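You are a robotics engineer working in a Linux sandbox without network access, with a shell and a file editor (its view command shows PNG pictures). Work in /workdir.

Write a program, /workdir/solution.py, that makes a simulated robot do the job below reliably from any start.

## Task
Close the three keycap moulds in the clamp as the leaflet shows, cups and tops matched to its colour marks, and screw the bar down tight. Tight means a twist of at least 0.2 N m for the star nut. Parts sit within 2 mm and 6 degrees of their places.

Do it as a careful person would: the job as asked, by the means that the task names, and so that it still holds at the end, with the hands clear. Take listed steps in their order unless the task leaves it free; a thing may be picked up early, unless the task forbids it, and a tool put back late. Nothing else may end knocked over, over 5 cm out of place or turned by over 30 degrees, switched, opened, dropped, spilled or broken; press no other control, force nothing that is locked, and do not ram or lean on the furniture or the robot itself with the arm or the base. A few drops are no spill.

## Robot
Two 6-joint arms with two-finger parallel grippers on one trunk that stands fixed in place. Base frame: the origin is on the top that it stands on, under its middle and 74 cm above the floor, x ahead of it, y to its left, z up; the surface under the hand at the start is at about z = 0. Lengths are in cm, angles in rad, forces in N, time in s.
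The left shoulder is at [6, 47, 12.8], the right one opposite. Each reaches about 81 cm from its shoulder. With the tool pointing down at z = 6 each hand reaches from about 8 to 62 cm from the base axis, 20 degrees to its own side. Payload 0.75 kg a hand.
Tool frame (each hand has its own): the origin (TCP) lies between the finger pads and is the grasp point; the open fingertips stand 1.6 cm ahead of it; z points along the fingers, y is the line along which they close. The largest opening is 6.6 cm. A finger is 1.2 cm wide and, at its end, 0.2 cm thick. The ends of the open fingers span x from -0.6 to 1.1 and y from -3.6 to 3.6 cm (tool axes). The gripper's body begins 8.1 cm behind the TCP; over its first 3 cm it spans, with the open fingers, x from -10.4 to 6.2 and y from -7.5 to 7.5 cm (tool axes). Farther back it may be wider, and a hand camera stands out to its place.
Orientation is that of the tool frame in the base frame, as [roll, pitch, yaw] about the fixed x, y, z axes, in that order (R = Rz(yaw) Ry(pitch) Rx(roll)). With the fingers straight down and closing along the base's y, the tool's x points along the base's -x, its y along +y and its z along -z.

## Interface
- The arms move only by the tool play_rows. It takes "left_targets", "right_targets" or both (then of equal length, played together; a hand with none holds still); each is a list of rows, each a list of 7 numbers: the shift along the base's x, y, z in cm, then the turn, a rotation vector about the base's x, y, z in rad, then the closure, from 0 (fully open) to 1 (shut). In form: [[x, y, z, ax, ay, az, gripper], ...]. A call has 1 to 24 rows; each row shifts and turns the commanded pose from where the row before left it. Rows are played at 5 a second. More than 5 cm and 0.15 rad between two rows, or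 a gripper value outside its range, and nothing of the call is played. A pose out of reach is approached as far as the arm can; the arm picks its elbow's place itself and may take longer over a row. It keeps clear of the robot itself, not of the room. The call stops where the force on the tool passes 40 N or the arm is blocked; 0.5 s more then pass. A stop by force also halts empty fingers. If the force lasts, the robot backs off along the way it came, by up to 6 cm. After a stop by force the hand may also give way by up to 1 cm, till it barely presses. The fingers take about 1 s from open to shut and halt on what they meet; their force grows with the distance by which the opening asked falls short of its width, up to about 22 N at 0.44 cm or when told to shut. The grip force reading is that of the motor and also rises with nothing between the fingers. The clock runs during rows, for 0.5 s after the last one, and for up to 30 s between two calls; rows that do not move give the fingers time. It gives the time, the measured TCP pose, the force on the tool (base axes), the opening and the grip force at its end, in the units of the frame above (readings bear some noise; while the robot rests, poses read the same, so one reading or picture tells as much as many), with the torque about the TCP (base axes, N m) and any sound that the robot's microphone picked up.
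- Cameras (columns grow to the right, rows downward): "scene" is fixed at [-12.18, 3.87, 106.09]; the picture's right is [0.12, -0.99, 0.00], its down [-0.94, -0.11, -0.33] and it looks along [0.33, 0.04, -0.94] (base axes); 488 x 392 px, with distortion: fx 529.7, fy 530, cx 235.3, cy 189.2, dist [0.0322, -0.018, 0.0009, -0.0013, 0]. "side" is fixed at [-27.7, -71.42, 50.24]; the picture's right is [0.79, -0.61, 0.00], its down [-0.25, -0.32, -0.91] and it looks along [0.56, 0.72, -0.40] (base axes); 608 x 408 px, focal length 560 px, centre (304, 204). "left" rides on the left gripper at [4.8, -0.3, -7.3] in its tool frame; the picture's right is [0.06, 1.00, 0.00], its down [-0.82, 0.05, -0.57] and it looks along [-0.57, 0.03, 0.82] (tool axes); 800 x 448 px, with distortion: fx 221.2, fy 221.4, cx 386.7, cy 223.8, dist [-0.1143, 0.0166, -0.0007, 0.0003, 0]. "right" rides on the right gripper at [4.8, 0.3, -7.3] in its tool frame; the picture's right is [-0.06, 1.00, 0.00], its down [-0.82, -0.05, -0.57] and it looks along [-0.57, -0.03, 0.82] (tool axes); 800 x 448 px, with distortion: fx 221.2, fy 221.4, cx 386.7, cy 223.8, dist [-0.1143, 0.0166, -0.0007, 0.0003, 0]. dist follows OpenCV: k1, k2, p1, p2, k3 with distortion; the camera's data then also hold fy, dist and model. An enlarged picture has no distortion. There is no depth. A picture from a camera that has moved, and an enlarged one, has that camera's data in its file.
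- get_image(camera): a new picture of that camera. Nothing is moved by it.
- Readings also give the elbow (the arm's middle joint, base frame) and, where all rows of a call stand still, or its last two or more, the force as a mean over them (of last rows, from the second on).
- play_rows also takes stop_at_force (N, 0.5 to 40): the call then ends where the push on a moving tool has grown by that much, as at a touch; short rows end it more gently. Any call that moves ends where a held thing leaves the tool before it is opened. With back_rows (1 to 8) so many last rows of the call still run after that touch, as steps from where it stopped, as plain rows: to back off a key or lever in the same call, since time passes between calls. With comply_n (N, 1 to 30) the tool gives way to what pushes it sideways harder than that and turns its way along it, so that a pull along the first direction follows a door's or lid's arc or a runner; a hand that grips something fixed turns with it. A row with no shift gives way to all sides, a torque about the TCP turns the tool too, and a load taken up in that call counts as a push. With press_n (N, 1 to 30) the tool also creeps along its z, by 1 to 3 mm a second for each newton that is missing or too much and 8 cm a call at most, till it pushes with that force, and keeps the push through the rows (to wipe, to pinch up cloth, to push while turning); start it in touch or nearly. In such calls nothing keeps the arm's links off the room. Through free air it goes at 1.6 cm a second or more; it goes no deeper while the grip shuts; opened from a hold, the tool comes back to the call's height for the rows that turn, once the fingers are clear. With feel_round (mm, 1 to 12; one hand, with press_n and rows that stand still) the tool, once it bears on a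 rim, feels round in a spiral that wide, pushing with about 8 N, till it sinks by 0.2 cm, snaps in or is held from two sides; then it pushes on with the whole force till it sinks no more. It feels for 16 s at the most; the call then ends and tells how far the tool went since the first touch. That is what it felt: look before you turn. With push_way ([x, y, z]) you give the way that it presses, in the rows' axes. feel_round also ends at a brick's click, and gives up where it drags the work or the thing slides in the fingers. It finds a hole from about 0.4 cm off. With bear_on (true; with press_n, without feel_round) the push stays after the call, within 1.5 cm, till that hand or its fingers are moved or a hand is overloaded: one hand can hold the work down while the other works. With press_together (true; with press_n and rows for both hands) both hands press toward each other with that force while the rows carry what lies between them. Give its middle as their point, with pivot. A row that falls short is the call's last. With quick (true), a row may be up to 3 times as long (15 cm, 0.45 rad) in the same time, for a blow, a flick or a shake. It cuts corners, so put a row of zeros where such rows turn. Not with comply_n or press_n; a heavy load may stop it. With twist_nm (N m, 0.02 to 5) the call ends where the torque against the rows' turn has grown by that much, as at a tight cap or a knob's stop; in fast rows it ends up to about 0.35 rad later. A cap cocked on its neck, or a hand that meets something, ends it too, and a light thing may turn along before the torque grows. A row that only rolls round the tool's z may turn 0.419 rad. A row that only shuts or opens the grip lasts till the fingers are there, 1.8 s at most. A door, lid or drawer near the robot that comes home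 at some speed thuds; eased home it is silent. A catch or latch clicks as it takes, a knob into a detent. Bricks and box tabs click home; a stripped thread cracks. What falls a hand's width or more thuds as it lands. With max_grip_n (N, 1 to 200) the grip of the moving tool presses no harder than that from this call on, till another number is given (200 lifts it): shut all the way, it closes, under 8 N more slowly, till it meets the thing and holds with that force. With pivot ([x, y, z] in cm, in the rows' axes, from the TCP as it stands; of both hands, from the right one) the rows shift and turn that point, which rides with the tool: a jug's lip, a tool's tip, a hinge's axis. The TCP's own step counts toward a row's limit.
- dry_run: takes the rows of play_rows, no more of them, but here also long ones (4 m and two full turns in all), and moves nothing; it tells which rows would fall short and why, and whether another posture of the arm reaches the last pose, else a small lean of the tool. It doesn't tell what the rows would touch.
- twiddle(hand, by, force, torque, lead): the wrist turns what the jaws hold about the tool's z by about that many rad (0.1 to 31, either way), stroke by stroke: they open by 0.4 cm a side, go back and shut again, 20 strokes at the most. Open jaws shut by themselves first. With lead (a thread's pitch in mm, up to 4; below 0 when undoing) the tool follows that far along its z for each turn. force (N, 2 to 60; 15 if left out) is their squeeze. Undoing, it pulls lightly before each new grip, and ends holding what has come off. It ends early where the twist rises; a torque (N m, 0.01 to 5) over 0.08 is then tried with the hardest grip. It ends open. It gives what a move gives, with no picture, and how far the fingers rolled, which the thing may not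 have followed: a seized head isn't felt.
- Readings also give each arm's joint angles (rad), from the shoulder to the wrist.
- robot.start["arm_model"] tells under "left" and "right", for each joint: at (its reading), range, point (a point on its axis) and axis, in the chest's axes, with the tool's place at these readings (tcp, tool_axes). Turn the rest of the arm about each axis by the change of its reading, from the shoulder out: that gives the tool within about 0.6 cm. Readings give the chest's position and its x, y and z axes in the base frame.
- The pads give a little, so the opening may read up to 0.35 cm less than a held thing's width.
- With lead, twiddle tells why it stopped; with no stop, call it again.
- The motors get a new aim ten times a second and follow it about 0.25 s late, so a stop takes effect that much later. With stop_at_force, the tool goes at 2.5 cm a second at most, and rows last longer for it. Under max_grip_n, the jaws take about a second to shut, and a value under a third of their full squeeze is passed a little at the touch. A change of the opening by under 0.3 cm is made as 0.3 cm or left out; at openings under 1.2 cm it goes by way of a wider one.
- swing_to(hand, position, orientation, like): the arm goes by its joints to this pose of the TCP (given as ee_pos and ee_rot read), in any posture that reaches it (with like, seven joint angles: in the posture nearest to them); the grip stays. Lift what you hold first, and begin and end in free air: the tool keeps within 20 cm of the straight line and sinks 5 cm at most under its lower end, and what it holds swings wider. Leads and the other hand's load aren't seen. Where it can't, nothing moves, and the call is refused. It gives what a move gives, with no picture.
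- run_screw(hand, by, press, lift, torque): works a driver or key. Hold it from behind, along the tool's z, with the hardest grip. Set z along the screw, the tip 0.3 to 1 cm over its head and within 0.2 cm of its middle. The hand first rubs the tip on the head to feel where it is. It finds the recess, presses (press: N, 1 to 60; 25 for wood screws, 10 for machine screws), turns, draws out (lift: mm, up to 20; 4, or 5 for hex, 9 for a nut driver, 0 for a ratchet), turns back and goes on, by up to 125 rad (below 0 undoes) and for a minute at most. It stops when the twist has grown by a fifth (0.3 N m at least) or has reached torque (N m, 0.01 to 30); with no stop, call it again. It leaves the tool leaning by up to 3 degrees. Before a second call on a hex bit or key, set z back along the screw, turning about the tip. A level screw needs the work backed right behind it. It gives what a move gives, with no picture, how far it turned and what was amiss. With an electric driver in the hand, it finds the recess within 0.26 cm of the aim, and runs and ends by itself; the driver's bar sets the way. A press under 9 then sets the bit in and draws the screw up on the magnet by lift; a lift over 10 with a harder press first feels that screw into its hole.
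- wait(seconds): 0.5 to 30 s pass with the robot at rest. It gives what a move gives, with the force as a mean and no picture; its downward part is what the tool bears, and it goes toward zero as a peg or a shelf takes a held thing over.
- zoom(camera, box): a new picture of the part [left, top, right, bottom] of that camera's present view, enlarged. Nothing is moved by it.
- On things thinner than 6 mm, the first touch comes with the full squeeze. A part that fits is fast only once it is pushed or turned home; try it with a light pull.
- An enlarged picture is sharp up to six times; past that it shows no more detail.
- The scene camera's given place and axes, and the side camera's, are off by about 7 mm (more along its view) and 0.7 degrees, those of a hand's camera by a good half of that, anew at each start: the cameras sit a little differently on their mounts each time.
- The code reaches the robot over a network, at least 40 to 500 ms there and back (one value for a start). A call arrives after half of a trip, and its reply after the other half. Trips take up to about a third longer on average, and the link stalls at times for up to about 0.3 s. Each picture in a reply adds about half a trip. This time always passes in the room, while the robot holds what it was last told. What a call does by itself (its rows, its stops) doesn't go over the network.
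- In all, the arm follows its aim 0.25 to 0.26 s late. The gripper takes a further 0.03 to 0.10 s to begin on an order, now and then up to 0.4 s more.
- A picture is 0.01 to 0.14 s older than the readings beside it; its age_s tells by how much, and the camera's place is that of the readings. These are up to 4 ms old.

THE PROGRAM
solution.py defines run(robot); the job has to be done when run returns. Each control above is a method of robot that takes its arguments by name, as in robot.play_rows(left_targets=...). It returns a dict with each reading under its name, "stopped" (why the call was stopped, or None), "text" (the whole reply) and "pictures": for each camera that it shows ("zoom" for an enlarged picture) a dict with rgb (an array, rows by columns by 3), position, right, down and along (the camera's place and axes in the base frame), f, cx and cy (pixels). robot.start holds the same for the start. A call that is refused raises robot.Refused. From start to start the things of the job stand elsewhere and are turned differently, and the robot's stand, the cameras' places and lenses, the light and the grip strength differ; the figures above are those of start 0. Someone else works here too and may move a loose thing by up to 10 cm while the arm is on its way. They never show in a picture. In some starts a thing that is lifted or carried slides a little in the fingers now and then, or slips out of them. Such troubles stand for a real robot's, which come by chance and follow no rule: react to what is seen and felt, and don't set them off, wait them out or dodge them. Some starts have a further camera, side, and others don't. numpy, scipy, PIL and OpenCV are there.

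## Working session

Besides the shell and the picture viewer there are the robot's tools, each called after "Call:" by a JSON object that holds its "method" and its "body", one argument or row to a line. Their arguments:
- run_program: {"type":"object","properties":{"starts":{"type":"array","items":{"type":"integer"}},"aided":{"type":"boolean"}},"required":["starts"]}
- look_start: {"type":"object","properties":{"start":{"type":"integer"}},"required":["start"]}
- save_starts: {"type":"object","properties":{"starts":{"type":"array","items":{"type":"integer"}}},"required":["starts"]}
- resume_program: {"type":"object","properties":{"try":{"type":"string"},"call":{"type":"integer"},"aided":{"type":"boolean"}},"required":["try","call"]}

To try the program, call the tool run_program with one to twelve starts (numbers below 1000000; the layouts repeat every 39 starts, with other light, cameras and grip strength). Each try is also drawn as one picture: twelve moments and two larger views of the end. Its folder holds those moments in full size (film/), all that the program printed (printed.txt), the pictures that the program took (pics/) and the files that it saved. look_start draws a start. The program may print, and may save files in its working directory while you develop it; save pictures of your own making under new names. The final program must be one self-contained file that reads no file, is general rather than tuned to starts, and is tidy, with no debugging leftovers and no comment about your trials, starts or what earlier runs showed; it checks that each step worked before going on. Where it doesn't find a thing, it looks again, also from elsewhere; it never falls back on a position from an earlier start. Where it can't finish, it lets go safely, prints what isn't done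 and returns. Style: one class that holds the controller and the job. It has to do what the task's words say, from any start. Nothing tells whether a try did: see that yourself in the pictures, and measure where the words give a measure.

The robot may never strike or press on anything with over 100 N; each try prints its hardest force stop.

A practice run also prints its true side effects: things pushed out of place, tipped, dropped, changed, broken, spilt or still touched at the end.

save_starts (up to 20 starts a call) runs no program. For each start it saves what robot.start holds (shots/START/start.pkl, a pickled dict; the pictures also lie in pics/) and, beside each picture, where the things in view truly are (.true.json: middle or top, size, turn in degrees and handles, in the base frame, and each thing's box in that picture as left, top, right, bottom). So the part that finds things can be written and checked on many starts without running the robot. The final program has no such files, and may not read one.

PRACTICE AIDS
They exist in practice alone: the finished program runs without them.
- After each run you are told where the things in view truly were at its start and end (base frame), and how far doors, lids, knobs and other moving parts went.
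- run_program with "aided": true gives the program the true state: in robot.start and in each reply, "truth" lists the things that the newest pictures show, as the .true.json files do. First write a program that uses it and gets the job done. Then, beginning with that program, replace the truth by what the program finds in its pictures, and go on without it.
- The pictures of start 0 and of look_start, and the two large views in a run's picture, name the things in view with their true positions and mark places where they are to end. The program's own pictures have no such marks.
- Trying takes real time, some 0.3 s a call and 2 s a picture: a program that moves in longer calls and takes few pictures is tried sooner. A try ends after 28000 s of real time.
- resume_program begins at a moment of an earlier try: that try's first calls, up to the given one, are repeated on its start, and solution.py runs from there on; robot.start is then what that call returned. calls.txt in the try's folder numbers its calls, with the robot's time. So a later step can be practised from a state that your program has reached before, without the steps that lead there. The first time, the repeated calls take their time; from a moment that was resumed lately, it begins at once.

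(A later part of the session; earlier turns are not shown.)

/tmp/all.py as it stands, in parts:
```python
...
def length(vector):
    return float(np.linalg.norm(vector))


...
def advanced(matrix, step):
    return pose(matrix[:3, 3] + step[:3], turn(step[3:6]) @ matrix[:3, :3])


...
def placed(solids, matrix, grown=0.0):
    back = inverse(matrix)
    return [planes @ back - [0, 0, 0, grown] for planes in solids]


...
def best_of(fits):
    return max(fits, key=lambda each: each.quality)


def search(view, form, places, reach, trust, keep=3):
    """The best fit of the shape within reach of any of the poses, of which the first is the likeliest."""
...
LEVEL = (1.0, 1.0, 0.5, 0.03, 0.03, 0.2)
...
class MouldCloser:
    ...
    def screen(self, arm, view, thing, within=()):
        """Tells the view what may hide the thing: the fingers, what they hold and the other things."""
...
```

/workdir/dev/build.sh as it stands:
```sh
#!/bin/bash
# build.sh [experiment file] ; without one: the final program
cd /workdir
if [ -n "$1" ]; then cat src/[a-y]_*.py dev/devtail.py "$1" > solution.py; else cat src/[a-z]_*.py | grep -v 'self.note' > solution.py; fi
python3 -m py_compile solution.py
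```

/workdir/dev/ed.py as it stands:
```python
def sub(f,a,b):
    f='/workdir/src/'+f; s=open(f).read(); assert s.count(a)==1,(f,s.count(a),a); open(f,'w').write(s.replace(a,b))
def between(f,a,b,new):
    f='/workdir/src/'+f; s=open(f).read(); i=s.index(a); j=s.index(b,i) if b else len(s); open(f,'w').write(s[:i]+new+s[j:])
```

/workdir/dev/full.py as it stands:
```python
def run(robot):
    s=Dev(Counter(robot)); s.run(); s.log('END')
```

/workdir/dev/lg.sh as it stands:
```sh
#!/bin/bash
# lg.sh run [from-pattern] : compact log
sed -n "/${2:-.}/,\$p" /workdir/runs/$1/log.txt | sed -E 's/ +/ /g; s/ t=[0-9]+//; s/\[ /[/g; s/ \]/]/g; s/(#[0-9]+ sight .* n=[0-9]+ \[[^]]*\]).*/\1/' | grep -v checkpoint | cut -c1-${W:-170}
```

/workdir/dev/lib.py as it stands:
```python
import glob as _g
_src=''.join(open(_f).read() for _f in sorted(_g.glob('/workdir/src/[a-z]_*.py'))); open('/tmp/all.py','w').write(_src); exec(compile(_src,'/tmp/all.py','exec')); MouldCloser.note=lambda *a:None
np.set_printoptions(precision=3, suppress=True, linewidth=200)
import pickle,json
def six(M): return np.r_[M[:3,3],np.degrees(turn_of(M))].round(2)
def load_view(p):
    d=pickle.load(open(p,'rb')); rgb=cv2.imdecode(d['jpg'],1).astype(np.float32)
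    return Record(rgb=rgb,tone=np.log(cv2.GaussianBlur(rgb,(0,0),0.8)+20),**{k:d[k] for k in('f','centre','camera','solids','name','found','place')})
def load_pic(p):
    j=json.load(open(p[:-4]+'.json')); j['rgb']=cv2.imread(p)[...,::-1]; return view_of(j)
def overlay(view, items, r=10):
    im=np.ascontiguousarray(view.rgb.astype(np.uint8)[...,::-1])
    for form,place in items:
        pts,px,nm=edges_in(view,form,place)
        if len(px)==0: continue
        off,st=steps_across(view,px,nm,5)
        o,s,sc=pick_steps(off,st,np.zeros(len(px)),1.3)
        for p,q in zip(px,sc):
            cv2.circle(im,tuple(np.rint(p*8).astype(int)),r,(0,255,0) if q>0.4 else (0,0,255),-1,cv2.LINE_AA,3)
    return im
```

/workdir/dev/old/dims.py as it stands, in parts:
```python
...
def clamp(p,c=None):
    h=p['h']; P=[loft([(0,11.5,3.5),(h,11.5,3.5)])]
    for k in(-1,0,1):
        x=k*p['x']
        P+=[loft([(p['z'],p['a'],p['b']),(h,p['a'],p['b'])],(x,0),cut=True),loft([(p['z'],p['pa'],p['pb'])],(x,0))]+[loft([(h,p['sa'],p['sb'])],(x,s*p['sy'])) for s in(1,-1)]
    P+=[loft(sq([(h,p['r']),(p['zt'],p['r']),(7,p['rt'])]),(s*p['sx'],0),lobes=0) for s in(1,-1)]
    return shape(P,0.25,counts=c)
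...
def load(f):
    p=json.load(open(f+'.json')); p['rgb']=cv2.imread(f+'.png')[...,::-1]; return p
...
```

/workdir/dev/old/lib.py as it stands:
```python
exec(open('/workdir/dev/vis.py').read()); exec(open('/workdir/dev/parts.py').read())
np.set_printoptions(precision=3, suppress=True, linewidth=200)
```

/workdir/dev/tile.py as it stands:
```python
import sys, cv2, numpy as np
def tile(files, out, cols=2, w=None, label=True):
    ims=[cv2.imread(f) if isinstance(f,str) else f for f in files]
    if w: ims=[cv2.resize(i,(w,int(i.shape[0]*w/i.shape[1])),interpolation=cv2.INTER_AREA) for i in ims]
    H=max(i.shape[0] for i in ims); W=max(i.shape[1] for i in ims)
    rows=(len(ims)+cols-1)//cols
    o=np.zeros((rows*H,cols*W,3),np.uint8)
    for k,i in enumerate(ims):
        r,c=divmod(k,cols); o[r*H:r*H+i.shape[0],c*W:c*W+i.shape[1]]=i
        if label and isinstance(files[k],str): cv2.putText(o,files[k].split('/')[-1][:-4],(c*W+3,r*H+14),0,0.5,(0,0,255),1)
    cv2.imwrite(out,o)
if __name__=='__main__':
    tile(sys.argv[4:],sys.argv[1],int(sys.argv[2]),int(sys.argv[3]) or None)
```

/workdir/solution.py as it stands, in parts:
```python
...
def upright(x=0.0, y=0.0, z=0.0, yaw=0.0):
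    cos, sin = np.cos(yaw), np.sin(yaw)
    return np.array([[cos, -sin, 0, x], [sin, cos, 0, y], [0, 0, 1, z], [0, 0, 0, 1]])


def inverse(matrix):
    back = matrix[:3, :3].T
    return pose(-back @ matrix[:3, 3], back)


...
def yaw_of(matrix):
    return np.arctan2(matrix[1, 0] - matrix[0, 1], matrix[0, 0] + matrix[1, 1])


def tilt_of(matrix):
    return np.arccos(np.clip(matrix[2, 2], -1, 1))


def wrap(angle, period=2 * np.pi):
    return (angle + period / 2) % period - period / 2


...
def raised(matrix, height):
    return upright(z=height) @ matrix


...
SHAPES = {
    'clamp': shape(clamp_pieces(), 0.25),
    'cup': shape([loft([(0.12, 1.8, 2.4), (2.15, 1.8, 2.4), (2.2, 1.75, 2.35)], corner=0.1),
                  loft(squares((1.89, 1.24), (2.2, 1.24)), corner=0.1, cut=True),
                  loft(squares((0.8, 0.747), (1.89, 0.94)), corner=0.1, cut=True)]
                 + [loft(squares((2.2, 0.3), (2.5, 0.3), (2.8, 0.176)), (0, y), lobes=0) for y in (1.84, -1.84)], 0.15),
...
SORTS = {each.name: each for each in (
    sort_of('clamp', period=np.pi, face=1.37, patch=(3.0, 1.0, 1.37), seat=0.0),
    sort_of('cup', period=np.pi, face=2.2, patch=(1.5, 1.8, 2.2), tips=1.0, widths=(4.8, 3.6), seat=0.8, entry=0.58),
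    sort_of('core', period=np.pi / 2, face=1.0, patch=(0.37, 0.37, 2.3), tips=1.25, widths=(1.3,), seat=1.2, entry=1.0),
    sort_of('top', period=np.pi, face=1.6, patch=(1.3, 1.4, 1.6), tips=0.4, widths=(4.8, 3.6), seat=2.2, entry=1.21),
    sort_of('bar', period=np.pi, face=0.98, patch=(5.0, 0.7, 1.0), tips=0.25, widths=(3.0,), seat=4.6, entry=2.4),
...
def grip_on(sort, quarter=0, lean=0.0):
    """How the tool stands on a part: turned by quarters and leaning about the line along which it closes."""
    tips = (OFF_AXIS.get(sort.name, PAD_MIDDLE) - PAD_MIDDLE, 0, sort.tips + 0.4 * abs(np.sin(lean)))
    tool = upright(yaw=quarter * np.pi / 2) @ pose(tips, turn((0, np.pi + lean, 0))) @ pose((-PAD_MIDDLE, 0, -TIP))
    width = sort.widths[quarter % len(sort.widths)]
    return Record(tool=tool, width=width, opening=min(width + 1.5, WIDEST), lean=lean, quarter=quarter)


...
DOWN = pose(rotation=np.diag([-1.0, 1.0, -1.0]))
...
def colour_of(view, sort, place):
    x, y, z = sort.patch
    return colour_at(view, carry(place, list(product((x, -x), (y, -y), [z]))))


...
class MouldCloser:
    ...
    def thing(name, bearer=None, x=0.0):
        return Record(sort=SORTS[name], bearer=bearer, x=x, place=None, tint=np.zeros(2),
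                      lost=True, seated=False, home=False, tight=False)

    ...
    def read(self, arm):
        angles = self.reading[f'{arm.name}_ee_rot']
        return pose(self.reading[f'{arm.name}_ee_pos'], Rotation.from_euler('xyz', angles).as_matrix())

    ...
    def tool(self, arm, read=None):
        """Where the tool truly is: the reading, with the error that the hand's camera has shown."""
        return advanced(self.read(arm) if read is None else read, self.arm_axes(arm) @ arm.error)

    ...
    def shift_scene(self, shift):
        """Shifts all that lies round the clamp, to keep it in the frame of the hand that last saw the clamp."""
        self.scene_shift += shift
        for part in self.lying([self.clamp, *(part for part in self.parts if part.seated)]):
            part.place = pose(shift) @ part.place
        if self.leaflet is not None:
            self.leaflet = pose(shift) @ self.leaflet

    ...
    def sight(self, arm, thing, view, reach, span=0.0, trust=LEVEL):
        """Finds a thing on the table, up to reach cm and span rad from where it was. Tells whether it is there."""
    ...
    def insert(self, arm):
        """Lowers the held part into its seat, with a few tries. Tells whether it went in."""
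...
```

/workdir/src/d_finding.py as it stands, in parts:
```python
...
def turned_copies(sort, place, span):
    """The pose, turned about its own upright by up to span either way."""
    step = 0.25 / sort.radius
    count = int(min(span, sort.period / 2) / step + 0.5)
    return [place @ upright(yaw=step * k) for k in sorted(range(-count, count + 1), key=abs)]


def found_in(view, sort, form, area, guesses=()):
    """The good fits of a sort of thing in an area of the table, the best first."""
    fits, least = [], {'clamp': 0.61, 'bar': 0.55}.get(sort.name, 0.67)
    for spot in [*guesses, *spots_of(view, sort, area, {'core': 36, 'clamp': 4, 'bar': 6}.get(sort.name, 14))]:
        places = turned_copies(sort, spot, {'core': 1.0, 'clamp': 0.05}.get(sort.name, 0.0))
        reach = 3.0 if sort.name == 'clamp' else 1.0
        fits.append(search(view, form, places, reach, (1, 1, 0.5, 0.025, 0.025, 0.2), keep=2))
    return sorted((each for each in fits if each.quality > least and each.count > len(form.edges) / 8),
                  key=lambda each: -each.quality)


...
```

Call:
{"method": "run_program", "body": {
  "starts": [150],
  "aided": true
}}

```text
start 150: the program ran to its end; ended at 1651 s after 1324 calls; force stops 0; side effects: none; picture: runs/079_start150/film.png
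truly, at the start (base frame, cm): mould clamp middle [20.3, -19.9, 3.5], turned 164.0 degrees; mould cup middle [12.8, 14.0, 1.4], turned -86.0 degrees; mould cup middle [18.2, 30.3, 1.4], turned -3.0 degrees; mould cup middle [33.2, 21.8, 1.4], turned -48.0 degrees; stem core middle [27.9, -8.4, 1.2], turned -166.0 degrees; stem core middle [17.2, -36.6, 1.2], turned 25.0 degrees; stem core middle [39.7, -26.5, 1.2], turned -126.0 degrees; mould top middle [44.8, -6.7, 0.8], turned 96.0 degrees; mould top middle [20.6, 6.5, 0.8], turned 99.0 degrees; mould top middle [47.8, -23.7, 0.8], turned -82.0 degrees; pressure bar middle [33.5, 0.0, 0.5], turned -90.0 degrees; star nut middle [21.8, -8.8, 0.7], turned 22.0 degrees; star nut middle [28.7, 2.3, 0.7], turned 84.0 degrees; mould leaflet middle [49.1, 19.3, 13.3], turned -90.0 degrees; green t-shirt middle [69.6, -30.0, 0.2], its own corners (two of the hem, then the upper outer ends) [[87.9, -16.5, 0.2], [87.8, -43.4, 0.5], [60.9, -50.9, 0.3], [60.9, -9.1, 0.3]], the middle of its top edge [53.6, -30.0, 0.2], 100% lying open
truly, at the end (base frame, cm): mould clamp middle [20.1, -20.5, 3.5], turned 165.0 degrees; mould cup middle [20.1, -20.4, 2.2], turned -15.0 degrees; mould cup middle [14.3, -19.0, 2.2], turned -15.0 degrees; mould cup middle [25.9, -22.0, 2.2], turned -15.0 degrees; stem core middle [20.1, -20.4, 3.1], turned 75.0 degrees; stem core middle [14.3, -18.9, 3.1], turned -15.0 degrees; stem core middle [25.9, -22.0, 3.1], turned 165.0 degrees; mould top middle [14.3, -19.0, 3.8], turned 165.0 degrees; mould top middle [25.9, -22.0, 3.8], turned 165.0 degrees; mould top middle [20.1, -20.4, 3.8], turned 165.0 degrees; pressure bar middle [20.2, -20.5, 5.1], turned 166.0 degrees; star nut middle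 [10.2, -17.9, 6.3], turned -34.0 degrees; star nut middle [30.0, -23.1, 6.2], turned -66.0 degrees; pad switch middle [19.8, 54.7, 0.8], turned -91.0 degrees; pad switch middle [24.6, 54.7, 0.8], turned -84.0 degrees; pad switch middle [19.8, 59.5, 0.8], turned -96.0 degrees
The moulds are closed and both nuts are tight.
```

```bash
cd /workdir; cp final_v3.py solution.py; W=230 dev/lg.sh 079_start150 | grep -v -E "looks (core|nut|top|bar)" | head -70
```

```text
[4] calibrated 0.9516667317715651
[8] calibrated 0.9590186717756023
[23] leaflet [40.36 21.11 0. 0. 0. -89.85]
[23] #1 discover clamp [20.5 -18.26 -0.21 1.04 -0.96 164.59] q=0.86 n=1089 [0.18 0.26 1.88 0.42 0.48 0.11]
[23] looks cup [12.956 15.722] [5.025 -0.334 0.178] [0.372 0.083] False [array([0., 0., 0., 0., 0., 0.]), array([0., 0., 0., 0., 0., 0.])]
[23] looks cup [12.956 15.722] [5.025 -0.334 0.178] [-0.321 0.182] True [array([0., 0., 0., 0., 0., 0.]), array([0., 0., 0., 0., 0., 0.])]
[23] discovered cup [12.956 15.722] 0.8560867410842397
[23] looks cup [18.334 32.118] [5.083 0.135 -0.615] [0.372 0.083] False [array([0., 0., 0., 0., 0., 0.]), array([0., 0., 0., 0., 0., 0.])]
[23] looks cup [18.334 32.118] [5.083 0.135 -0.615] [0.125 -0.55] True [array([0., 0., 0., 0., 0., 0.]), array([0., 0., 0., 0., 0., 0.])]
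[23] discovered cup [18.334 32.118] 0.8490387350192594
[23] looks cup [33.433 23.567] [5.18 0.382 0.085] [0.372 0.083] True [array([0., 0., 0., 0., 0., 0.]), array([0., 0., 0., 0., 0., 0.])]
[23] discovered cup [33.433 23.567] 0.8268563534287463
[23] discovered core [17.412 -35.058] 0.8083241329180552
[23] discovered core [39.834 -24.944] 0.8002582116839435
[23] discovered core [28.056 -6.793] 0.7976479021969757
[23] discovered top [47.993 -22.104] 0.965255454982668
[23] discovered top [20.781 8.243] 0.8956295122370841
[23] discovered top [45.06 -5.014] 0.8540850293470112
[23] discovered bar [33.73 1.731] 0.8691796386866067
[23] discovered nut [28.914 4.086] 0.8685207240557916
[23] discovered nut [21.933 -7.172] 0.8442617571746784
[27] #2 sight clamp [20.58 -17.78 -0.65 -0.27 0.17 161.79] q=0.50 n=1219 [0.14 0.61 0.68 0.31 0.27 0.26]
[28] #3 sight clamp [20.48 -18.19 -1.03 -1.06 -1.07 162.03] q=0.64 n=1223 [0.18 0.62 0.7 0.39 0.32 0.29]
[28] #4 sight clamp [20.87 -18.48 -0.25 0.42 -3.06 164.16] q=0.83 n=1231 [0.14 0.57 0.61 0.31 0.27 0.25]
[28] anchor left [0.384 -0.925 0.] [0. 0. 0.474 -0.025 -0.044 0.045]
[33] #5 sight clamp [19.94 -20.54 0.09 1.96 1.33 162.83] q=0.81 n=1276 [0.1 0.12 0.29 0.22 0.26 0.09]
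[33] #6 sight clamp [20.37 -20.31 0.01 0.19 0.03 164.25] q=0.81 n=1276 [0.11 0.12 0.29 0.21 0.26 0.09]
[33] anchor right [-0.096 -2.047 0.] [0. 0. -0.143 -0.019 -0.024 0.024]
[33] PLAN cup 1.2479661989019533 ('left', 0, True)
[40] #7 sight cup [33.63 22.34 0.44 0.12 -0.05 131.44] q=0.79 n=553 [0.18 0.19 0.32 0.53 0.49 0.22]
[40] looks cup [33.628 22.342] [4.89 0.351 0.11] [0.372 0.083] True [array([0. , 0. , 0.474, -1.431, -2.491, 2.542]), array([0. , 0. , -0.143, -1.083, -1.389, 1.346])]
[45] #8 sight cup [33.63 22.34 0.03 0.06 -0.14 131.35] q=0.78 n=542 [0.12 0.13 0.18 0.35 0.32 0.15]
[45] looks cup [33.634 22.34] [5.046 0.354 0.112] [0.372 0.083] True [array([0. , 0. , 0.032, -1.439, -2.597, 2.542]), array([0. , 0. , -0.143, -1.083, -1.389, 1.346])]
[51] at grip [-0.4 -0.7 -0.3 0. -0.1 0.3] [-1.9 2.9 1.1 0.07 0. 0.]
[52] gap 2.33 32.9
[54] #9 hold cup [33.71 22.33 3. -0.5 -0.16 130.8] q=0.77 n=503 [0.12 0.13 0.16 0.32 0.29 0.14] [-0.6 -0.1 0.6 -0.1 -0. 0.6]
[57] #10 hold cup [22.02 -1.99 1.92 -0.65 0.19 -89.75] q=0.77 n=507 [0.12 0.15 0.16 0.39 0.21 0.14] [0.2 -0.1 2.5 0.4 0.6 0.]
[59] lower [-1. -0.5 -6.8 0.3 -0.3 -0.3] [1. -0.2 1.7 0.03 0.05 -0.08]
[60] lower [-1.1 -0.2 -3.3 0.4 -0.2 -0.3] [0.4 -1.4 2.3 0.06 0.06 -0.05]
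[61] lower [-0.5 -1.2 1.4 -0.1 -0.2 -0.1] [-0.5 1.9 1.3 0.02 -0.01 0.]
[62] lower [-1. -1.2 2.4 -0.2 -0.2 -0.1] [-1. 3.3 3.8 0.03 0.08 0.]
[63] lower [-1. -1.2 2.4 -0.2 -0. -0.2] [-0.3 3.2 4.3 0.07 0.16 -0.03]
[64] lower [-1.1 -1.1 2.4 -0.1 -0.1 -0.1] [0.1 2.5 5.9 0.13 0.14 -0.02]
[65] lower [-1.1 -0.8 2.4 -0.1 0.1 0.1] [0.8 1.7 11.1 0.1 0.43 -0.08]
[68] PLAN cup 0.14911180170108085 ('right', 0, False)
[74] #11 sight cup [21.63 -3.13 0.15 -0.12 0.02 -89.87] q=0.75 n=557 [0.24 0.11 0.29 0.29 0.72 0.21]
[74] looks cup [21.633 -3.127] [4.798 0.387 0.103] [0.372 0.083] True [array([0. , 0. , 0. , -1.533, -2.678, 2.542]), array([0. , 0. , -0.143, -1.083, -1.389, 1.346])]
[78] #12 sight cup [21.65 -3.1 -0.01 0.21 -0.13 -89.99] q=0.76 n=587 [0.12 0.08 0.14 0.19 0.38 0.15]
[78] looks cup [21.653 -3.102] [4.847 0.375 0.111] [0.372 0.083] True [array([0. , 0. , 0. , -1.533, -2.678, 2.542]), array([0. , 0. , -0.291, -1.144, -1.479, 1.346])]
[84] at grip [-0.7 0. 0.2 0.3 -0.1 0.4] [1.8 1.3 -3. -0.14 -0.07 0.02]
[85] gap 3.15 31.0
[87] #13 hold cup [21.63 -3.18 2.53 -0.44 -0.07 -90.37] q=0.75 n=531 [0.11 0.09 0.13 0.18 0.33 0.18] [-0.7 -0.9 -0.2 -0. 0.1 0.3]
[90] #14 hold cup [26.17 -21.9 3.67 -0.76 -0.12 163.95] q=0.73 n=524 [0.13 0.17 0.18 0.46 0.28 0.25] [-0. 0.1 3.8 -0.2 -0.3 -0.1]
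[90] #15 sight clamp [20.4 -20.09 -0.1 0.51 -0.43 164.01] q=0.91 n=267 [0.09 0.14 0.43 0.34 0.32 0.18]
[90] #16 bearer clamp [20.44 -20.13 0. 0. -0. 164.01] q=0.91 n=267 [0.08 0.12 0.16 0.15 0.13 0.12] [0. -0. 0. -0. -0. -0.]
[94] #17 hold cup [26.19 -21.77 2.48 0.37 -0.11 164.25] q=0.76 n=524 [0.11 0.15 0.18 0.4 0.25 0.23] [-0. 0. 0. 0. -0. -0.]
[94] #18 sight clamp [20.4 -20.13 -0. 0. 0.01 164.02] q=0.92 n=225 [0.08 0.12 0.31 0.31 0.23 0.13]
[94] #19 bearer clamp [20.4 -20.13 -0. 0. 0. 164.02] q=0.92 n=225 [0.07 0.12 0.15 0.16 0.13 0.12] [0. 0. -0. 0. 0. 0.]
[98] hovering 0 [-0.3 -0.2 -9.8 -0.1 0.1 -0.] [-2. -1.9 -0.1 -0.01 0.02 0.01] 1.9
[99] lower [-0.6 -1.1 -6.1 -0.1 0.1 -0.] [0.9 1.1 1.6 -0.05 0.01 0.07]
[100] lower [-0.4 -1.2 -4.6 -0.2 -0. -0.] [1. 1.4 2. -0.15 0.05 -0.1]
[101] lower [-0. -0.8 -1.8 0. -0.2 -0.1] [0.9 -1. 0.6 0.05 -0.07 0.07]
[102] lower [0.1 -0.8 -0.4 0. -0.2 -0.1] [-0.3 -1.5 7.3 -0.11 0.01 0.05]
[103] lower [0.3 -0.9 -0.1 -0.1 0.1 0.2] [0.9 0.5 14.3 -0.28 0.37 0.06]
[108] #20 sight clamp [20.38 -20.13 -0.02 -0.4 0.04 164.06] q=0.94 n=198 [0.09 0.13 0.41 0.52 0.37 0.11]
[108] #21 on clamp cup [26.14 -21.75 0.8 -0.03 0.35 164.1] q=0.77 n=529 [0.23 0.19 0.26 0.54 0.48 0.21] REL [-0.02 -0.03 0. 0.24 0.06 0.04]
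[108] SEATED cup
[108] PLAN cup 0.8823014913216254 ('left', 0, True)
[116] #22 sight cup [13.65 14.75 -0.13 0.29 0.11 93.23] q=0.80 n=578 [0.2 0.11 0.32 0.31 0.57 0.2]
[116] looks cup [13.655 14.75] [4.831 -0.409 0.212] [-0.321 0.182] True [array([0. , 0. , 0. , -1.533, -2.678, 2.542]), array([0. , 0. , -0.156, -1.153, -1.18 , 1.346])]
```

```bash
cd /workdir; cmp solution.py final_v3.py && echo same; ls runs/079_start150/*.pkl | head -20 | tr '\n' ' '; cat > dev/t150.py <<'EOF'
exec(open('/workdir/dev/lib.py').read())
import glob
s=MouldCloser.__new__(MouldCloser); s.__dict__.update(pickle.load(open('/workdir/runs/079_start150/ck_heldcup87.pkl','rb')))
for t in [s.clamp,*s.parts]: t.sort=SORTS[t.sort.name]
def note(self,tag,view=None,thing=None,found=None,*more):
    if hasattr(found,'quality'): print(tag,thing.sort.name,six(found.place),f'q={found.quality:.2f} n={found.count}',round(tilt_of(found.place),3)); self.last=found
MouldCloser.note=note
s.reading=dict(s.reading); s.reading['left_finger_gap']=s.reading['right_finger_gap']=6.59
for a in s.arms: a.load=None; a.error=np.zeros(6)
P='/workdir/runs/078_start150/pics/'
def V(arm,n):
    v=load_pic(P+f'{n:03d}_zoom.png'); v.read=v.camera@inverse(arm.given_mount); v.camera=s.tool(arm,v.read)@arm.mount; return v
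L,R=s.arms
s.shift_scene(-s.scene_shift.copy())
s.clamp.place=before=upright(20.5,-18.26,0,np.radians(164.59))
ims=[]
for n,reach in ((30,3.5),(31,8)):
    v=V(L,n); ok=s.sight(L,s.clamp,v,reach,0.2); ims.append(overlay(v,[(SHAPES['clamp'],s.last.place)]))
    if ok: break
L.error[5]-=wrap(yaw_of(s.clamp.place)-yaw_of(before)); s.clamp.place=upright(*s.clamp.place[:3,3],yaw_of(before)); print(s.sight(L,s.clamp,v,1.0))
print('error',L.error*[1,1,1,57,57,57])
cup=s.cups[0]; print([c.tint for c in s.cups])
e0=L.error.copy()
for n in (72,102):
  for e in (e0,np.array([0,0,0.47,-.025,-.044,.045])):
    L.error=e.copy()
    v=V(L,n); tool=s.tool(L,v.read); print('tool',six(tool@DOWN))
    cup.place=raised(tool,-6)@inverse(grip_on(cup.sort,1).tool); cup.place=upright(*cup.place[:2,3],0,yaw_of(cup.place)); print('expected',six(cup.place))
    print(s.sight(L,cup,v,2.5,0.2), colour_of(v,cup.sort,s.last.place)); ims.append(overlay(v,[(SHAPES['cup'],s.last.place)]))
import sys; sys.path.insert(0,'/workdir/dev')
from tile import tile
tile(ims,'/tmp/a.png',3,600)
EOF
python3 dev/t150.py
```

```text
same
runs/079_start150/ck_bar705.pkl runs/079_start150/ck_core305.pkl runs/079_start150/ck_core340.pkl runs/079_start150/ck_core413.pkl runs/079_start150/ck_cup108.pkl runs/079_start150/ck_cup188.pkl runs/079_start150/ck_cup265.pkl runs/079_start150/ck_heldbar654.pkl runs/079_start150/ck_heldcore281.pkl runs/079_start150/ck_heldcore324.pkl runs/079_start150/ck_heldcore388.pkl runs/079_start150/ck_heldcup162.pkl runs/079_start150/ck_heldcup240.pkl runs/079_start150/ck_heldcup87.pkl runs/079_start150/ck_heldnut726.pkl runs/079_start150/ck_heldnut770.pkl runs/079_start150/ck_heldtop429.pkl runs/079_start150/ck_heldtop482.pkl runs/079_start150/ck_heldtop555.pkl runs/079_start150/ck_nut755.pkl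 sight clamp [ 20.44 -18.19  -1.23  -0.     2.64 161.85] q=0.60 n=1229 0.032
sight clamp [ 21.31 -17.39  -0.03   0.64  -0.06 164.16] q=0.62 n=1233 0.008
True
error [ 0.     0.     1.722  1.149 -1.455  2.708]
[array([0.372, 0.083], dtype=float32), array([-0.321,  0.182], dtype=float32), array([ 0.125, -0.55 ], dtype=float32)]
tool [  31.67   29.02    8.11    2.35   -0.82 -131.87]
expected [ 31.99  29.28   0.     0.     0.   138.11]
sight cup [ 32.13  30.     0.47  -0.11  -0.13 137.47] q=0.38 n=554 0.002
False [4.97  0.358 0.116]
tool [  31.67   29.02    6.86    4.03   -3.92 -131.96]
expected [ 32.09  29.2    0.     0.     0.   137.96]
sight cup [ 32.37  30.25   0.5   -0.66  -3.73 137.49] q=0.79 n=547 0.051
True [4.989 0.349 0.116]
tool [  31.21   30.72    8.54    2.91   -2.18 -132.95]
expected [ 31.57  30.94   0.     0.     0.   137.02]
sight cup [ 31.85  29.98   0.76  -0.38  -0.69 139.92] q=0.41 n=555 0.011
False [4.959 0.355 0.117]
tool [  31.21   30.72    7.29    4.63   -5.28 -133.02]
expected [ 31.67  30.86   0.     0.     0.   136.86]
sight cup [ 32.34  30.24   0.42  -0.7   -3.58 137.4 ] q=0.77 n=594 0.049
True [4.968 0.354 0.117]
```

```bash
cd /workdir; sed -n '/^def edges_in/,$p' src/c_pictures.py
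```

```text
def edges_in(view, form, place):
    """The shape's visible edge points in a view: in the shape's frame, their pixels and normals."""
    eye = carry(inverse(place), view.camera[:3, 3])
    edges = edges_from(form, eye)
    edges = edges[in_sight(view, carry(place, edges[:, :3]))]
    edges = edges[~hides(form, eye, edges[:, :3])]
    pixels, depth = project(view, carry(place, edges[:, :3]))
    way = project(view, carry(place, edges[:, :3] + 0.01 * edges[:, 3:]))[0] - pixels
    keep = np.linalg.norm(way, axis=1) * depth / view.f > 0.003
    return edges[keep, :3], pixels[keep], unit(way[keep])[:, ::-1] * [1, -1]


def steps_across(view, pixels, normals, reach):
    """Where the colour steps along each normal: the offsets (px) and the strengths (0 where none)."""
    offsets = np.arange(-reach - 1, reach + 2)
    line = pixels[:, None] + offsets[:, None] * normals[:, None]
    profile = 0
    for side in (-2, 0, 2):
        at = (line + side * normals[:, None, ::-1] * [1, -1]).astype(np.float32)
        profile = profile + cv2.remap(view.tone, at, None, cv2.INTER_LINEAR, borderMode=cv2.BORDER_REPLICATE) / 3
    slope = np.linalg.norm(profile[:, 2:] - profile[:, :-2], axis=2)
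    before, here, after = slope[:, :-2], slope[:, 1:-1], slope[:, 2:]
    peak = (here >= before) & (here > after)
    shift = 0.5 * (before - after) / np.minimum(before - 2 * here + after, -1e-6)
    return offsets[2:-2] + np.where(peak, shift, 0), np.where(peak, here ** 2 / (here ** 2 + 0.05 ** 2), 0)


def pick_steps(offsets, strengths, expected, width):
    score = strengths * np.exp(-0.5 * ((offsets - expected[:, None]) / width) ** 2)
    rows, best = np.arange(len(score)), score.argmax(axis=1)
    return offsets[rows, best], strengths[rows, best], score[rows, best]


def fit(views, form, place, slack, trust):
    """Moves the shape, from up to slack cm off, onto the pictures' edges. trust: the spread of the given pose."""
    axes = np.kron(np.eye(2), place[:3, :3])
    start, prior = place, axes @ np.diag(1 / np.square(trust)) @ axes.T
    normal, quality, count = prior, 0.0, 0
    for stage in (1.0, 0.6, 0.35, 0.2, 0.0, 0.0):
        found = []
        for view in views:
            points, pixels, normals = edges_in(view, form, place)
            if len(points) > 3:
                scale = view.f / np.median(project(view, carry(place, points))[1])
                width = max(stage * slack * scale, 1.3)
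                found.append((view, points, pixels, normals, width,
                              *steps_across(view, pixels, normals, int(2 * width) + 3)))
        if not found:
            return Record(place=start, quality=0.0, count=0, spread=np.array(trust))
        for _ in range(4):
            normal, pull, scores = prior.copy(), prior @ difference(start, place), []
            for view, points, pixels, normals, width, offsets, strengths in found:
                world = carry(place, points)
                now, depth = project(view, world)
                expected = ((now - pixels) * normals).sum(axis=1)
                offset, strength, score = pick_steps(offsets, strengths, expected, width)
                miss = offset - expected
                weight = strength / (1 + (miss / (0.6 * width)) ** 2) ** 2 / (2.0 * width) ** 2
                tip = -((now - view.centre) * normals).sum(axis=1)
                slope = np.c_[view.f * normals, tip] / depth[:, None] @ view.camera[:3, :3].T
                rows = np.hstack([slope, np.cross(world - place[:3, 3], slope)])
                normal += rows.T @ (rows * weight[:, None])
                pull += rows.T @ (weight * miss)
                scores.append(score)
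            place = advanced(place, np.linalg.solve(normal, pull))
            quality, count = np.concatenate(scores).mean(), sum(map(len, scores))
    return Record(place=place, quality=quality, count=count, spread=np.sqrt(np.diag(np.linalg.inv(normal))))


def edge_maps(tone, shrink):
    """How well the picture, made smaller, shows an edge in each of twelve directions."""
    small = cv2.resize(tone, None, fx=shrink, fy=shrink, interpolation=cv2.INTER_AREA)
    small = cv2.GaussianBlur(small, (0, 0), 0.7)
    dx, dy = (cv2.Sobel(small, cv2.CV_32F, i, 1 - i) / 4 for i in (1, 0))
    xx, xy, yy = (dx * dx).sum(axis=2), (dx * dy).sum(axis=2), (dy * dy).sum(axis=2)
    total = xx + yy + 0.06 ** 2
    maps = []
    for angle in np.arange(12) * np.pi / 12:
        agree = ((xx - yy) * np.cos(2 * angle) + 2 * xy * np.sin(2 * angle)) / total
        agree = np.maximum(agree, 0) ** 2 * (0.6 + 0.4 * total / (total + 0.25 ** 2))
        maps.append(cv2.GaussianBlur(agree.astype(np.float32), (0, 0), 0.8))
    return maps


def sweep(view, form, places, reach, detail=12.0, keep=3, least=20):
    """Tries each of the poses, shifted at its height by up to reach cm; gives the best few."""
    guesses = [(place, *edges_in(view, form, place)) for place in places]
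    guesses = [(place, carry(place, points.mean(axis=0)), pixels, normals)
               for place, points, pixels, normals in guesses if len(points) >= least]
    if not guesses:
        return []
    scale = view.f / project(view, guesses[0][1])[1]
    shrink = min(1.0, detail / scale)
    span = int(reach * scale * shrink) + 1
    pixels = np.vstack([guess[2] for guess in guesses])
    low = np.maximum(pixels.min(axis=0) - (span + 4) / shrink, 0).astype(int)
    high = (pixels.max(axis=0) + (span + 4) / shrink).astype(int)
    maps = [np.pad(each, span) for each in edge_maps(view.tone[low[1]:high[1], low[0]:high[0]], shrink)]
    limit = np.array(maps[0].shape[::-1]) - 2 * span - 1
    results, eye = [], view.camera[:3, 3]
    for place, middle, pixels, normals in guesses:
        cells = np.clip(np.rint((pixels - low + 0.5) * shrink - 0.5), 0, limit).astype(int)
        bins = np.rint(np.arctan2(normals[:, 1], normals[:, 0]) * 12 / np.pi).astype(int) % 12
        marks = np.unique(np.c_[cells, bins], axis=0)
        total = sum(maps[k][v:v + 2 * span + 1, u:u + 2 * span + 1] for u, v, k in marks) / len(marks)
        v, u = np.unravel_index(total.argmax(), total.shape)
        ray = middle - eye + view.camera[:3, :2] @ (np.array([u, v]) - span) / shrink * project(view, middle)[1] / view.f
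        results.append((total[v, u], pose(eye + ray * (middle - eye)[2] / ray[2] - middle) @ place))
    results.sort(key=lambda result: -result[0])
    return [place for _, place in results[:keep]]


def slid(view, form, place, reach):
    """The pose, moved along its own x to where the picture shows its edges best."""
    points, _, normals = edges_in(view, form, place)

    def support(shift):
        pixels = project(view, carry(place, points + (shift, 0, 0)))[0]
        return pick_steps(*steps_across(view, pixels, normals, 3), np.zeros(len(points)), 1.3)[2].sum()

    return place @ pose((max(np.arange(-reach, reach, 0.04), key=support), 0, 0)) if len(points) else place


def best_of(fits):
    return max(fits, key=lambda each: each.quality)


def search(view, form, places, reach, trust, keep=3):
    """The best fit of the shape within reach of any of the poses, of which the first is the likeliest."""
    starts = sweep(view, form, places, reach, keep=keep)
    if reach > 1:
        starts = sweep(view, form, [raised(start, height) for start in starts for height in (0, -0.5, 0.5)], 1, keep=keep)
    found = best_of(fit([view], form, place, 0.2, trust) for place in [places[0], *starts])
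    if found.count and form.edges[:, 0].max() > 10:
        found = best_of([found, fit([view], form, slid(view, form, found.place, reach + 0.6), 0.1, trust)])
    return found
```

```bash
cd /workdir; python3 - <<'EOF'
import re,glob,numpy as np
n=0
for f in sorted(glob.glob('runs/0[567]?_start*/log.txt')):
    qs=[]
    for l in open(f):
        l=re.sub(r' +',' ',l)
        m=re.search(r'^\[(\d+) .* sight clamp .* q=([\d.]+)',l)
        if m: qs.append((int(m.group(1)),float(m.group(2))))
        m=re.search(r'anchor (\w+) \[[^\]]*\] \[([^\]]*)\]',l)
        if m:
            e=np.array(m.group(2).split(),float); n+=1
            if len(qs)>2 or qs[-1][1]<0.75 or qs[0][1]<0.68 or abs(e[2])>0.8: print(f[5:-8],m.group(1),qs,(e*[1,1,1,57,57,57])[2:].round(1))
            qs=[]
        if 'PLAN' in l: break
print(n)
EOF
nproc; ls runs/076_start137/pics | head -40 | tr '\n' ' '; ls runs/076_start137/ov | head; du -sh runs; ls runs/06[124]_start*/pics -d | wc -l; ls runs/05*_start*/pics -d | wc -l; grep -n "def anchor" -A22 src/f_survey.py; grep -n "def sight(" -A26 src/f_survey.py
```

```text
057_start55 left [(21, 0.74), (21, 0.74)] [ 0.  -0.3 -1.7  0.5]
057_start55 right [(26, 0.74), (26, 0.74)] [ 0.1 -1.9 -1.3  2.6]
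057_start64 left [(23, 0.66), (23, 0.67)] [-0.2  0.7 -0.6 -3.6]
057_start72 left [(24, 0.61), (44, 0.57), (64, 0.6), (84, 0.56), (104, 0.62), (104, 0.46)] [ 0.   0.1 -0.   5.2]
057_start75 left [(24, 0.63), (24, 0.72)] [0.3 0.7 0.9 0.5]
059_start68 left [(20, 0.67), (20, 0.78)] [-0.1  2.8  1.9 -0.9]
059_start74 left [(25, 0.7), (25, 0.7)] [-0.2 -1.2 -1.  -2.8]
059_start99 right [(25, 0.74), (25, 0.74)] [ 0.3 -0.3  1.3  2. ]
060_start107 left [(24, 0.65), (24, 0.73)] [ 0.   2.5  2.1 -1.5]
060_start115 left [(21, 0.69), (21, 0.69)] [ 0.1  1.1 -0.6 -0.5]
060_start138 right [(28, 0.74), (28, 0.74)] [ 0.1 -3.1  0.5  1. ]
060_start84 right [(29, 0.7), (29, 0.7)] [0.5 1.  1.4 0.2]
062_start101 left [(26, 0.6), (27, 0.7), (27, 0.7)] [ 0.4 -1.3 -2.3 -1.9]
062_start101 right [(33, 0.73), (33, 0.73)] [-0.2  1.1 -0.6 -5.3]
062_start106 right [(26, 0.74), (26, 0.74)] [-0.1 -0.7  0.9  1.5]
062_start97 right [(25, 0.74), (25, 0.74)] [ 0.6  2.1  0.1 -2.8]
064_start111 left [(28, 0.56), (29, 0.65), (29, 0.81)] [ 0.6 -1.5 -2.1  2.9]
064_start121 left [(20, 0.55), (21, 0.8), (21, 0.8)] [ 0.3 -0.7  2.1 -1.7]
076_start141 left [(22, 0.69), (22, 0.68)] [-0.1  1.7 -2.5  1.3]
076_start142 left [(23, 0.71), (23, 0.72)] [-0.   1.5  2.6 -3.3]
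076_start142 right [(29, 0.73), (29, 0.73)] [-0.3 -2.1  0.2 -2.7]
076_start143 right [(25, 0.74), (25, 0.74)] [-0.1  2.5 -2.1  1. ]
076_start144 right [(28, 0.71), (28, 0.71)] [-0.3  1.5 -0.  -1.1]
076_start146 left [(19, 0.62), (19, 0.62)] [ 0.  -0.3  0.6 -0.1]
079_start150 left [(27, 0.5), (28, 0.64), (28, 0.83)] [ 0.5 -1.4 -2.5  2.6]
145
2
000_left.json 000_left.png 000_right.json 000_right.png 000_scene.json 000_scene.png 000_side.json 000_side.png 004_zoom.json 004_zoom.png 009_zoom.json 009_zoom.png 010_zoom.json 010_zoom.png 011_zoom.json 011_zoom.png 012_zoom.json 012_zoom.png 013_zoom.json 013_zoom.png 014_zoom.json 014_zoom.png 015_zoom.json 015_zoom.png 016_zoom.json 016_zoom.png 017_zoom.json 017_zoom.png 019_zoom.json 019_zoom.png 020_zoom.json 020_zoom.png 021_zoom.json 021_zoom.png 022_zoom.json 022_zoom.png 023_zoom.json 023_zoom.png 024_zoom.json 024_zoom.png 001_discover_clamp.jpg
002_sight_clamp.jpg
003_sight_clamp.jpg
004_sight_clamp.jpg
005_sight_clamp.jpg
006_sight_cup.jpg
007_sight_cup.jpg
008_hold_cup.jpg
009_hold_cup.jpg
010_sight_clamp.jpg
24G	runs
36
32
176:    def anchor(self, arm):
177-        """Lays the arm's frame and the scene camera's together, by the clamp, which both see."""
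178-        self.find(self.clamp)
179-        before = self.clamp.place
180-        outward = heading(arm.shoulder, before[:2, 3])
181-        if not self.look_out(arm, before[:2, 3], outward + 0.5 * wrap(yaw_of(before) + np.pi / 2 - outward, np.pi)):
182-            return
183-        for reach in (3.5, 8):
184-            view = self.look(arm, self.surroundings(self.clamp, reach + 0.5))
185-            if self.sight(arm, self.clamp, view, reach, 0.2):
186-                break
187-        else:
188-            self.clamp.lost = True
189-            raise RuntimeError('the clamp is not where it was')
190-        arm.error[5] -= wrap(yaw_of(self.clamp.place) - yaw_of(before))
191-        self.clamp.place = upright(*self.clamp.place[:3, 3], yaw_of(before))
192-        self.sight(arm, self.clamp, view, 1.0)
193-        self.note('anchor', arm.name, self.scene_shift, None, arm.error)
36:    def sight(self, arm, thing, view, reach, span=0.0, trust=LEVEL):
37-        """Finds a thing on the table, up to reach cm and span rad from where it was. Tells whether it is there."""
38-        sideways = (0, 1, -1, 2, -2) if thing is self.bar and reach > 1 else [0]
39-        places = [place @ upright(y=y) for y in sideways for place in turned_copies(thing.sort, thing.place, span)]
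40-
41-        def together_with(parts):
42-            form = self.stack(parts) if parts else thing.sort.form
43-            return search(self.screen(arm, view, thing, parts), form, places, reach, trust)
44-
45-        found = together_with(self.stacked() if thing is self.clamp else [])
46-        if found.quality < 0.65 and thing is self.clamp and self.bar.seated:
47-            found = best_of([found, together_with([*self.cups, *self.tops])])
48-        self.note('sight', view, thing, found, colour_of(view, thing.sort, found.place), thing.tint)
49-        least = 0.52 if thing is self.clamp and self.bar.seated else 0.6
50-        if found.quality < least or found.count < 60 or tilt_of(found.place) > 0.15:
51-            return False
52-        if thing is not self.clamp and not self.looks_like(thing, view, found.place):
53-            return False
54-        place = self.level(arm, view, found.place)
55-        if thing is self.clamp and not all(part.seated for part in self.parts):
56-            self.shift_scene((place - thing.place)[:3, 3] * [1, 1, 0])
57-        self.put(thing, place)
58-        return True
59-
60-    # ------------------------------------------------------------ searching
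61-
62-    def scene_view(self, area, detail=13):
```

View /tmp/a.png

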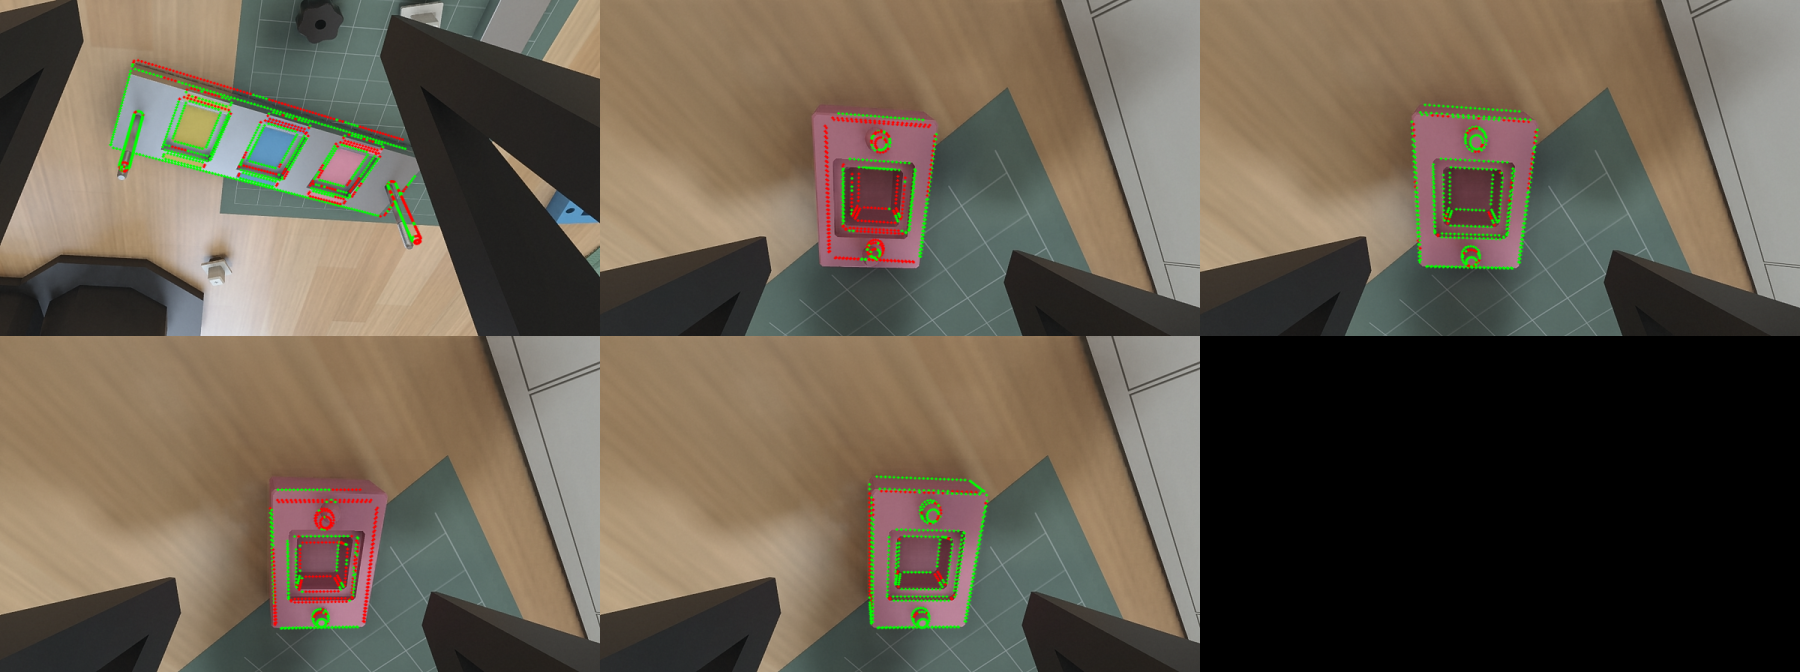

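```bash
cd /workdir; python3 - <<'EOF'
import sys; sys.path.insert(0,'dev')
from ed import sub
sub('d_finding.py','''def found_in(view''','''def lookalikes(view, place):
    """The pose, nearer, farther and tilted, at the same spot of the picture."""
    ray = place[:3, 3] - view.camera[:3, 3]
    return [advanced(place, np.r_[ray * share, tilt, 0]) for share in sorted(np.arange(-5, 6) * 0.03, key=abs)
            for tilt in product((0, -0.05, 0.05), repeat=2)]


def found_in(view''')
sub('f_survey.py','''            return search(self.screen(arm, view, thing, parts), form, places, reach, trust)
''','''            first = search(self.screen(arm, view, thing, parts), form, places, reach, trust)
            if reach <= 2 or first.quality > 0.75:
                return first
            return best_of([first, search(view, form, lookalikes(view, first.place), 1.0, trust, keep=6)])
''')
EOF
cat > dev/t151.py <<'EOF'
exec(open('/workdir/dev/lib.py').read())
import glob,time,sys
rng=np.random.default_rng(int(sys.argv[1]))
fs=sorted(glob.glob('/workdir/runs/079_start150/ov/*_sight_*.pkl'))
def both(v,sort,place,reach):
    side=(0,1,-1,2,-2) if sort.name=='bar' else [0]
    places=[p@upright(y=y) for y in side for p in turned_copies(sort,place,0.2)]
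    t=time.time(); a=search(v,sort.form,places,reach,LEVEL); t1=time.time()
    b=a if a.quality>0.75 else best_of([a,search(v,sort.form,lookalikes(v,a.place),1.0,LEVEL,keep=6)])
    return a,b,t1-t,time.time()-t1
res={}
for f in fs:
    v=load_view(f); sort=SORTS[v.name]
    if v.camera[2,3]<14.3 or v.name=='clamp' and int(f.split('/')[-1][:3]) not in (4,6): continue
    cam=v.camera.copy(); true=inverse(cam)@v.found; solids=v.solids
    for k in range(16 if v.name=='clamp' else 3):
        e=np.r_[0,0,rng.uniform(-1,1)*(0.6 if v.name=='clamp' else 2),rng.uniform(-1,1,2)*0.07,0]
        v.camera=advanced(cam,e); M=v.camera@inverse(cam); v.solids=placed(solids,M)
        a,b,t1,t2=both(v,sort,upright(*v.found[:2,3],0,yaw_of(v.found)),8 if v.name=='clamp' else 2.5)
        ok=lambda r: 0 if r.quality<0.6 else 1 if length((inverse(v.camera)@r.place-true)[:3,3])<0.45 else -1
        res.setdefault(v.name,[]).append((ok(a),ok(b),t1,t2))
    v.camera=cam; v.solids=solids
    if v.name!='clamp':
      for other in ('cup','core','top','nut'):
        if other!=v.name:
            a,b,_,_=both(v,SORTS[other],upright(*v.found[:2,3]+rng.uniform(-4,4,2),0,rng.uniform(0,6)),2.5)
            res.setdefault('neg '+other,[]).append((a.quality,b.quality))
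for k,r in res.items():
    r=np.array(r)
    if k.startswith('neg'): print(k,len(r),np.sort(r[:,0])[-4:],np.sort(r[:,1])[-4:])
    else: print(k,len(r),'old right/miss/wrong',[(r[:,0]==x).sum().item() for x in (1,0,-1)],'new',[(r[:,1]==x).sum().item() for x in (1,0,-1)],r[:,2:].max(axis=0))
EOF
(python3 dev/t151.py 1 > /tmp/o1.txt 2>&1 &) ; python3 dev/t150.py; python3 dev/t151.py 2; sleep 5; cat /tmp/o1.txt
```

```text
sight clamp [ 20.37 -18.43  -1.33  -0.9   -4.48 161.68] q=0.86 n=1236 0.056
sight clamp [ 20.9  -19.22  -0.01   0.11  -0.03 164.59] q=0.86 n=1236 0.001
True
error [ 0.     0.     0.447 -2.123  2.364  2.842]
[array([0.372, 0.083], dtype=float32), array([-0.321,  0.182], dtype=float32), array([ 0.125, -0.55 ], dtype=float32)]
tool [  31.67   29.02    6.84   -2.     -5.46 -131.59]
expected [ 31.91  29.06   0.     0.     0.   138.33]
sight cup [ 31.94  29.91   0.39   2.32   1.51 137.68] q=0.80 n=547 0.037
True [4.989 0.35  0.116]
tool [  31.67   29.02    6.86    4.03   -3.92 -131.96]
expected [ 32.09  29.2    0.     0.     0.   137.96]
sight cup [ 32.37  30.25   0.5   -0.66  -3.73 137.49] q=0.79 n=547 0.051
True [4.989 0.349 0.116]
tool [  31.21   30.72    7.27   -1.41   -6.88 -132.6 ]
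expected [ 31.5   30.72   0.     0.     0.   137.27]
sight cup [ 31.88  29.88   0.38   2.35   1.62 137.6 ] q=0.78 n=594 0.039
True [4.968 0.354 0.118]
tool [  31.21   30.72    7.29    4.63   -5.28 -133.02]
expected [ 31.67  30.86   0.     0.     0.   136.86]
sight cup [ 32.34  30.24   0.42  -0.7   -3.58 137.4 ] q=0.77 n=594 0.049
True [4.968 0.354 0.117]
clamp 32 old right/miss/wrong [25, 7, 0] new [32, 0, 0] [1.427 1.957]
cup 18 old right/miss/wrong [11, 7, 0] new [18, 0, 0] [0.315 1.093]
neg core 13 [0.354 0.413 0.461 0.482] [0.358 0.418 0.493 0.495]
neg top 13 [0.465 0.531 0.633 0.684] [0.537 0.546 0.638 0.684]
neg nut 15 [0.412 0.421 0.465 0.481] [0.45  0.461 0.475 0.481]
core 12 old right/miss/wrong [8, 3, 1] new [12, 0, 0] [0.194 0.674]
neg cup 11 [0.249 0.281 0.343 0.415] [0.278 0.343 0.358 0.433]
top 12 old right/miss/wrong [9, 3, 0] new [12, 0, 0] [0.166 0.5  ]
bar 3 old right/miss/wrong [1, 1, 1] new [2, 0, 1] [0.562 0.577]
nut 6 old right/miss/wrong [4, 1, 1] new [6, 0, 0] [0.134 0.453]
clamp 32 old right/miss/wrong [28, 3, 1] new [32, 0, 0] [1.474 1.94 ]
cup 18 old right/miss/wrong [14, 4, 0] new [18, 0, 0] [0.32  0.961]
neg core 13 [0.337 0.358 0.372 0.513] [0.363 0.372 0.447 0.557]
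neg top 13 [0.298 0.433 0.652 0.684] [0.301 0.48  0.657 0.684]
neg nut 15 [0.43  0.44  0.441 0.985] [0.45  0.458 0.458 0.985]
core 12 old right/miss/wrong [8, 4, 0] new [12, 0, 0] [0.195 0.643]
neg cup 11 [0.26  0.273 0.358 0.394] [0.269 0.305 0.364 0.433]
top 12 old right/miss/wrong [8, 4, 0] new [12, 0, 0] [0.186 0.539]
bar 3 old right/miss/wrong [2, 1, 0] new [3, 0, 0] [0.621 0.608]
nut 6 old right/miss/wrong [5, 1, 0] new [6, 0, 0] [0.134 0.457]
```

```bash
cd /workdir; df -h . | tail -1; dev/build.sh; cp solution.py final_v4.py; dev/build.sh dev/full.py
```

```text
/dev/vda        252G   26G   56G  32% /
```

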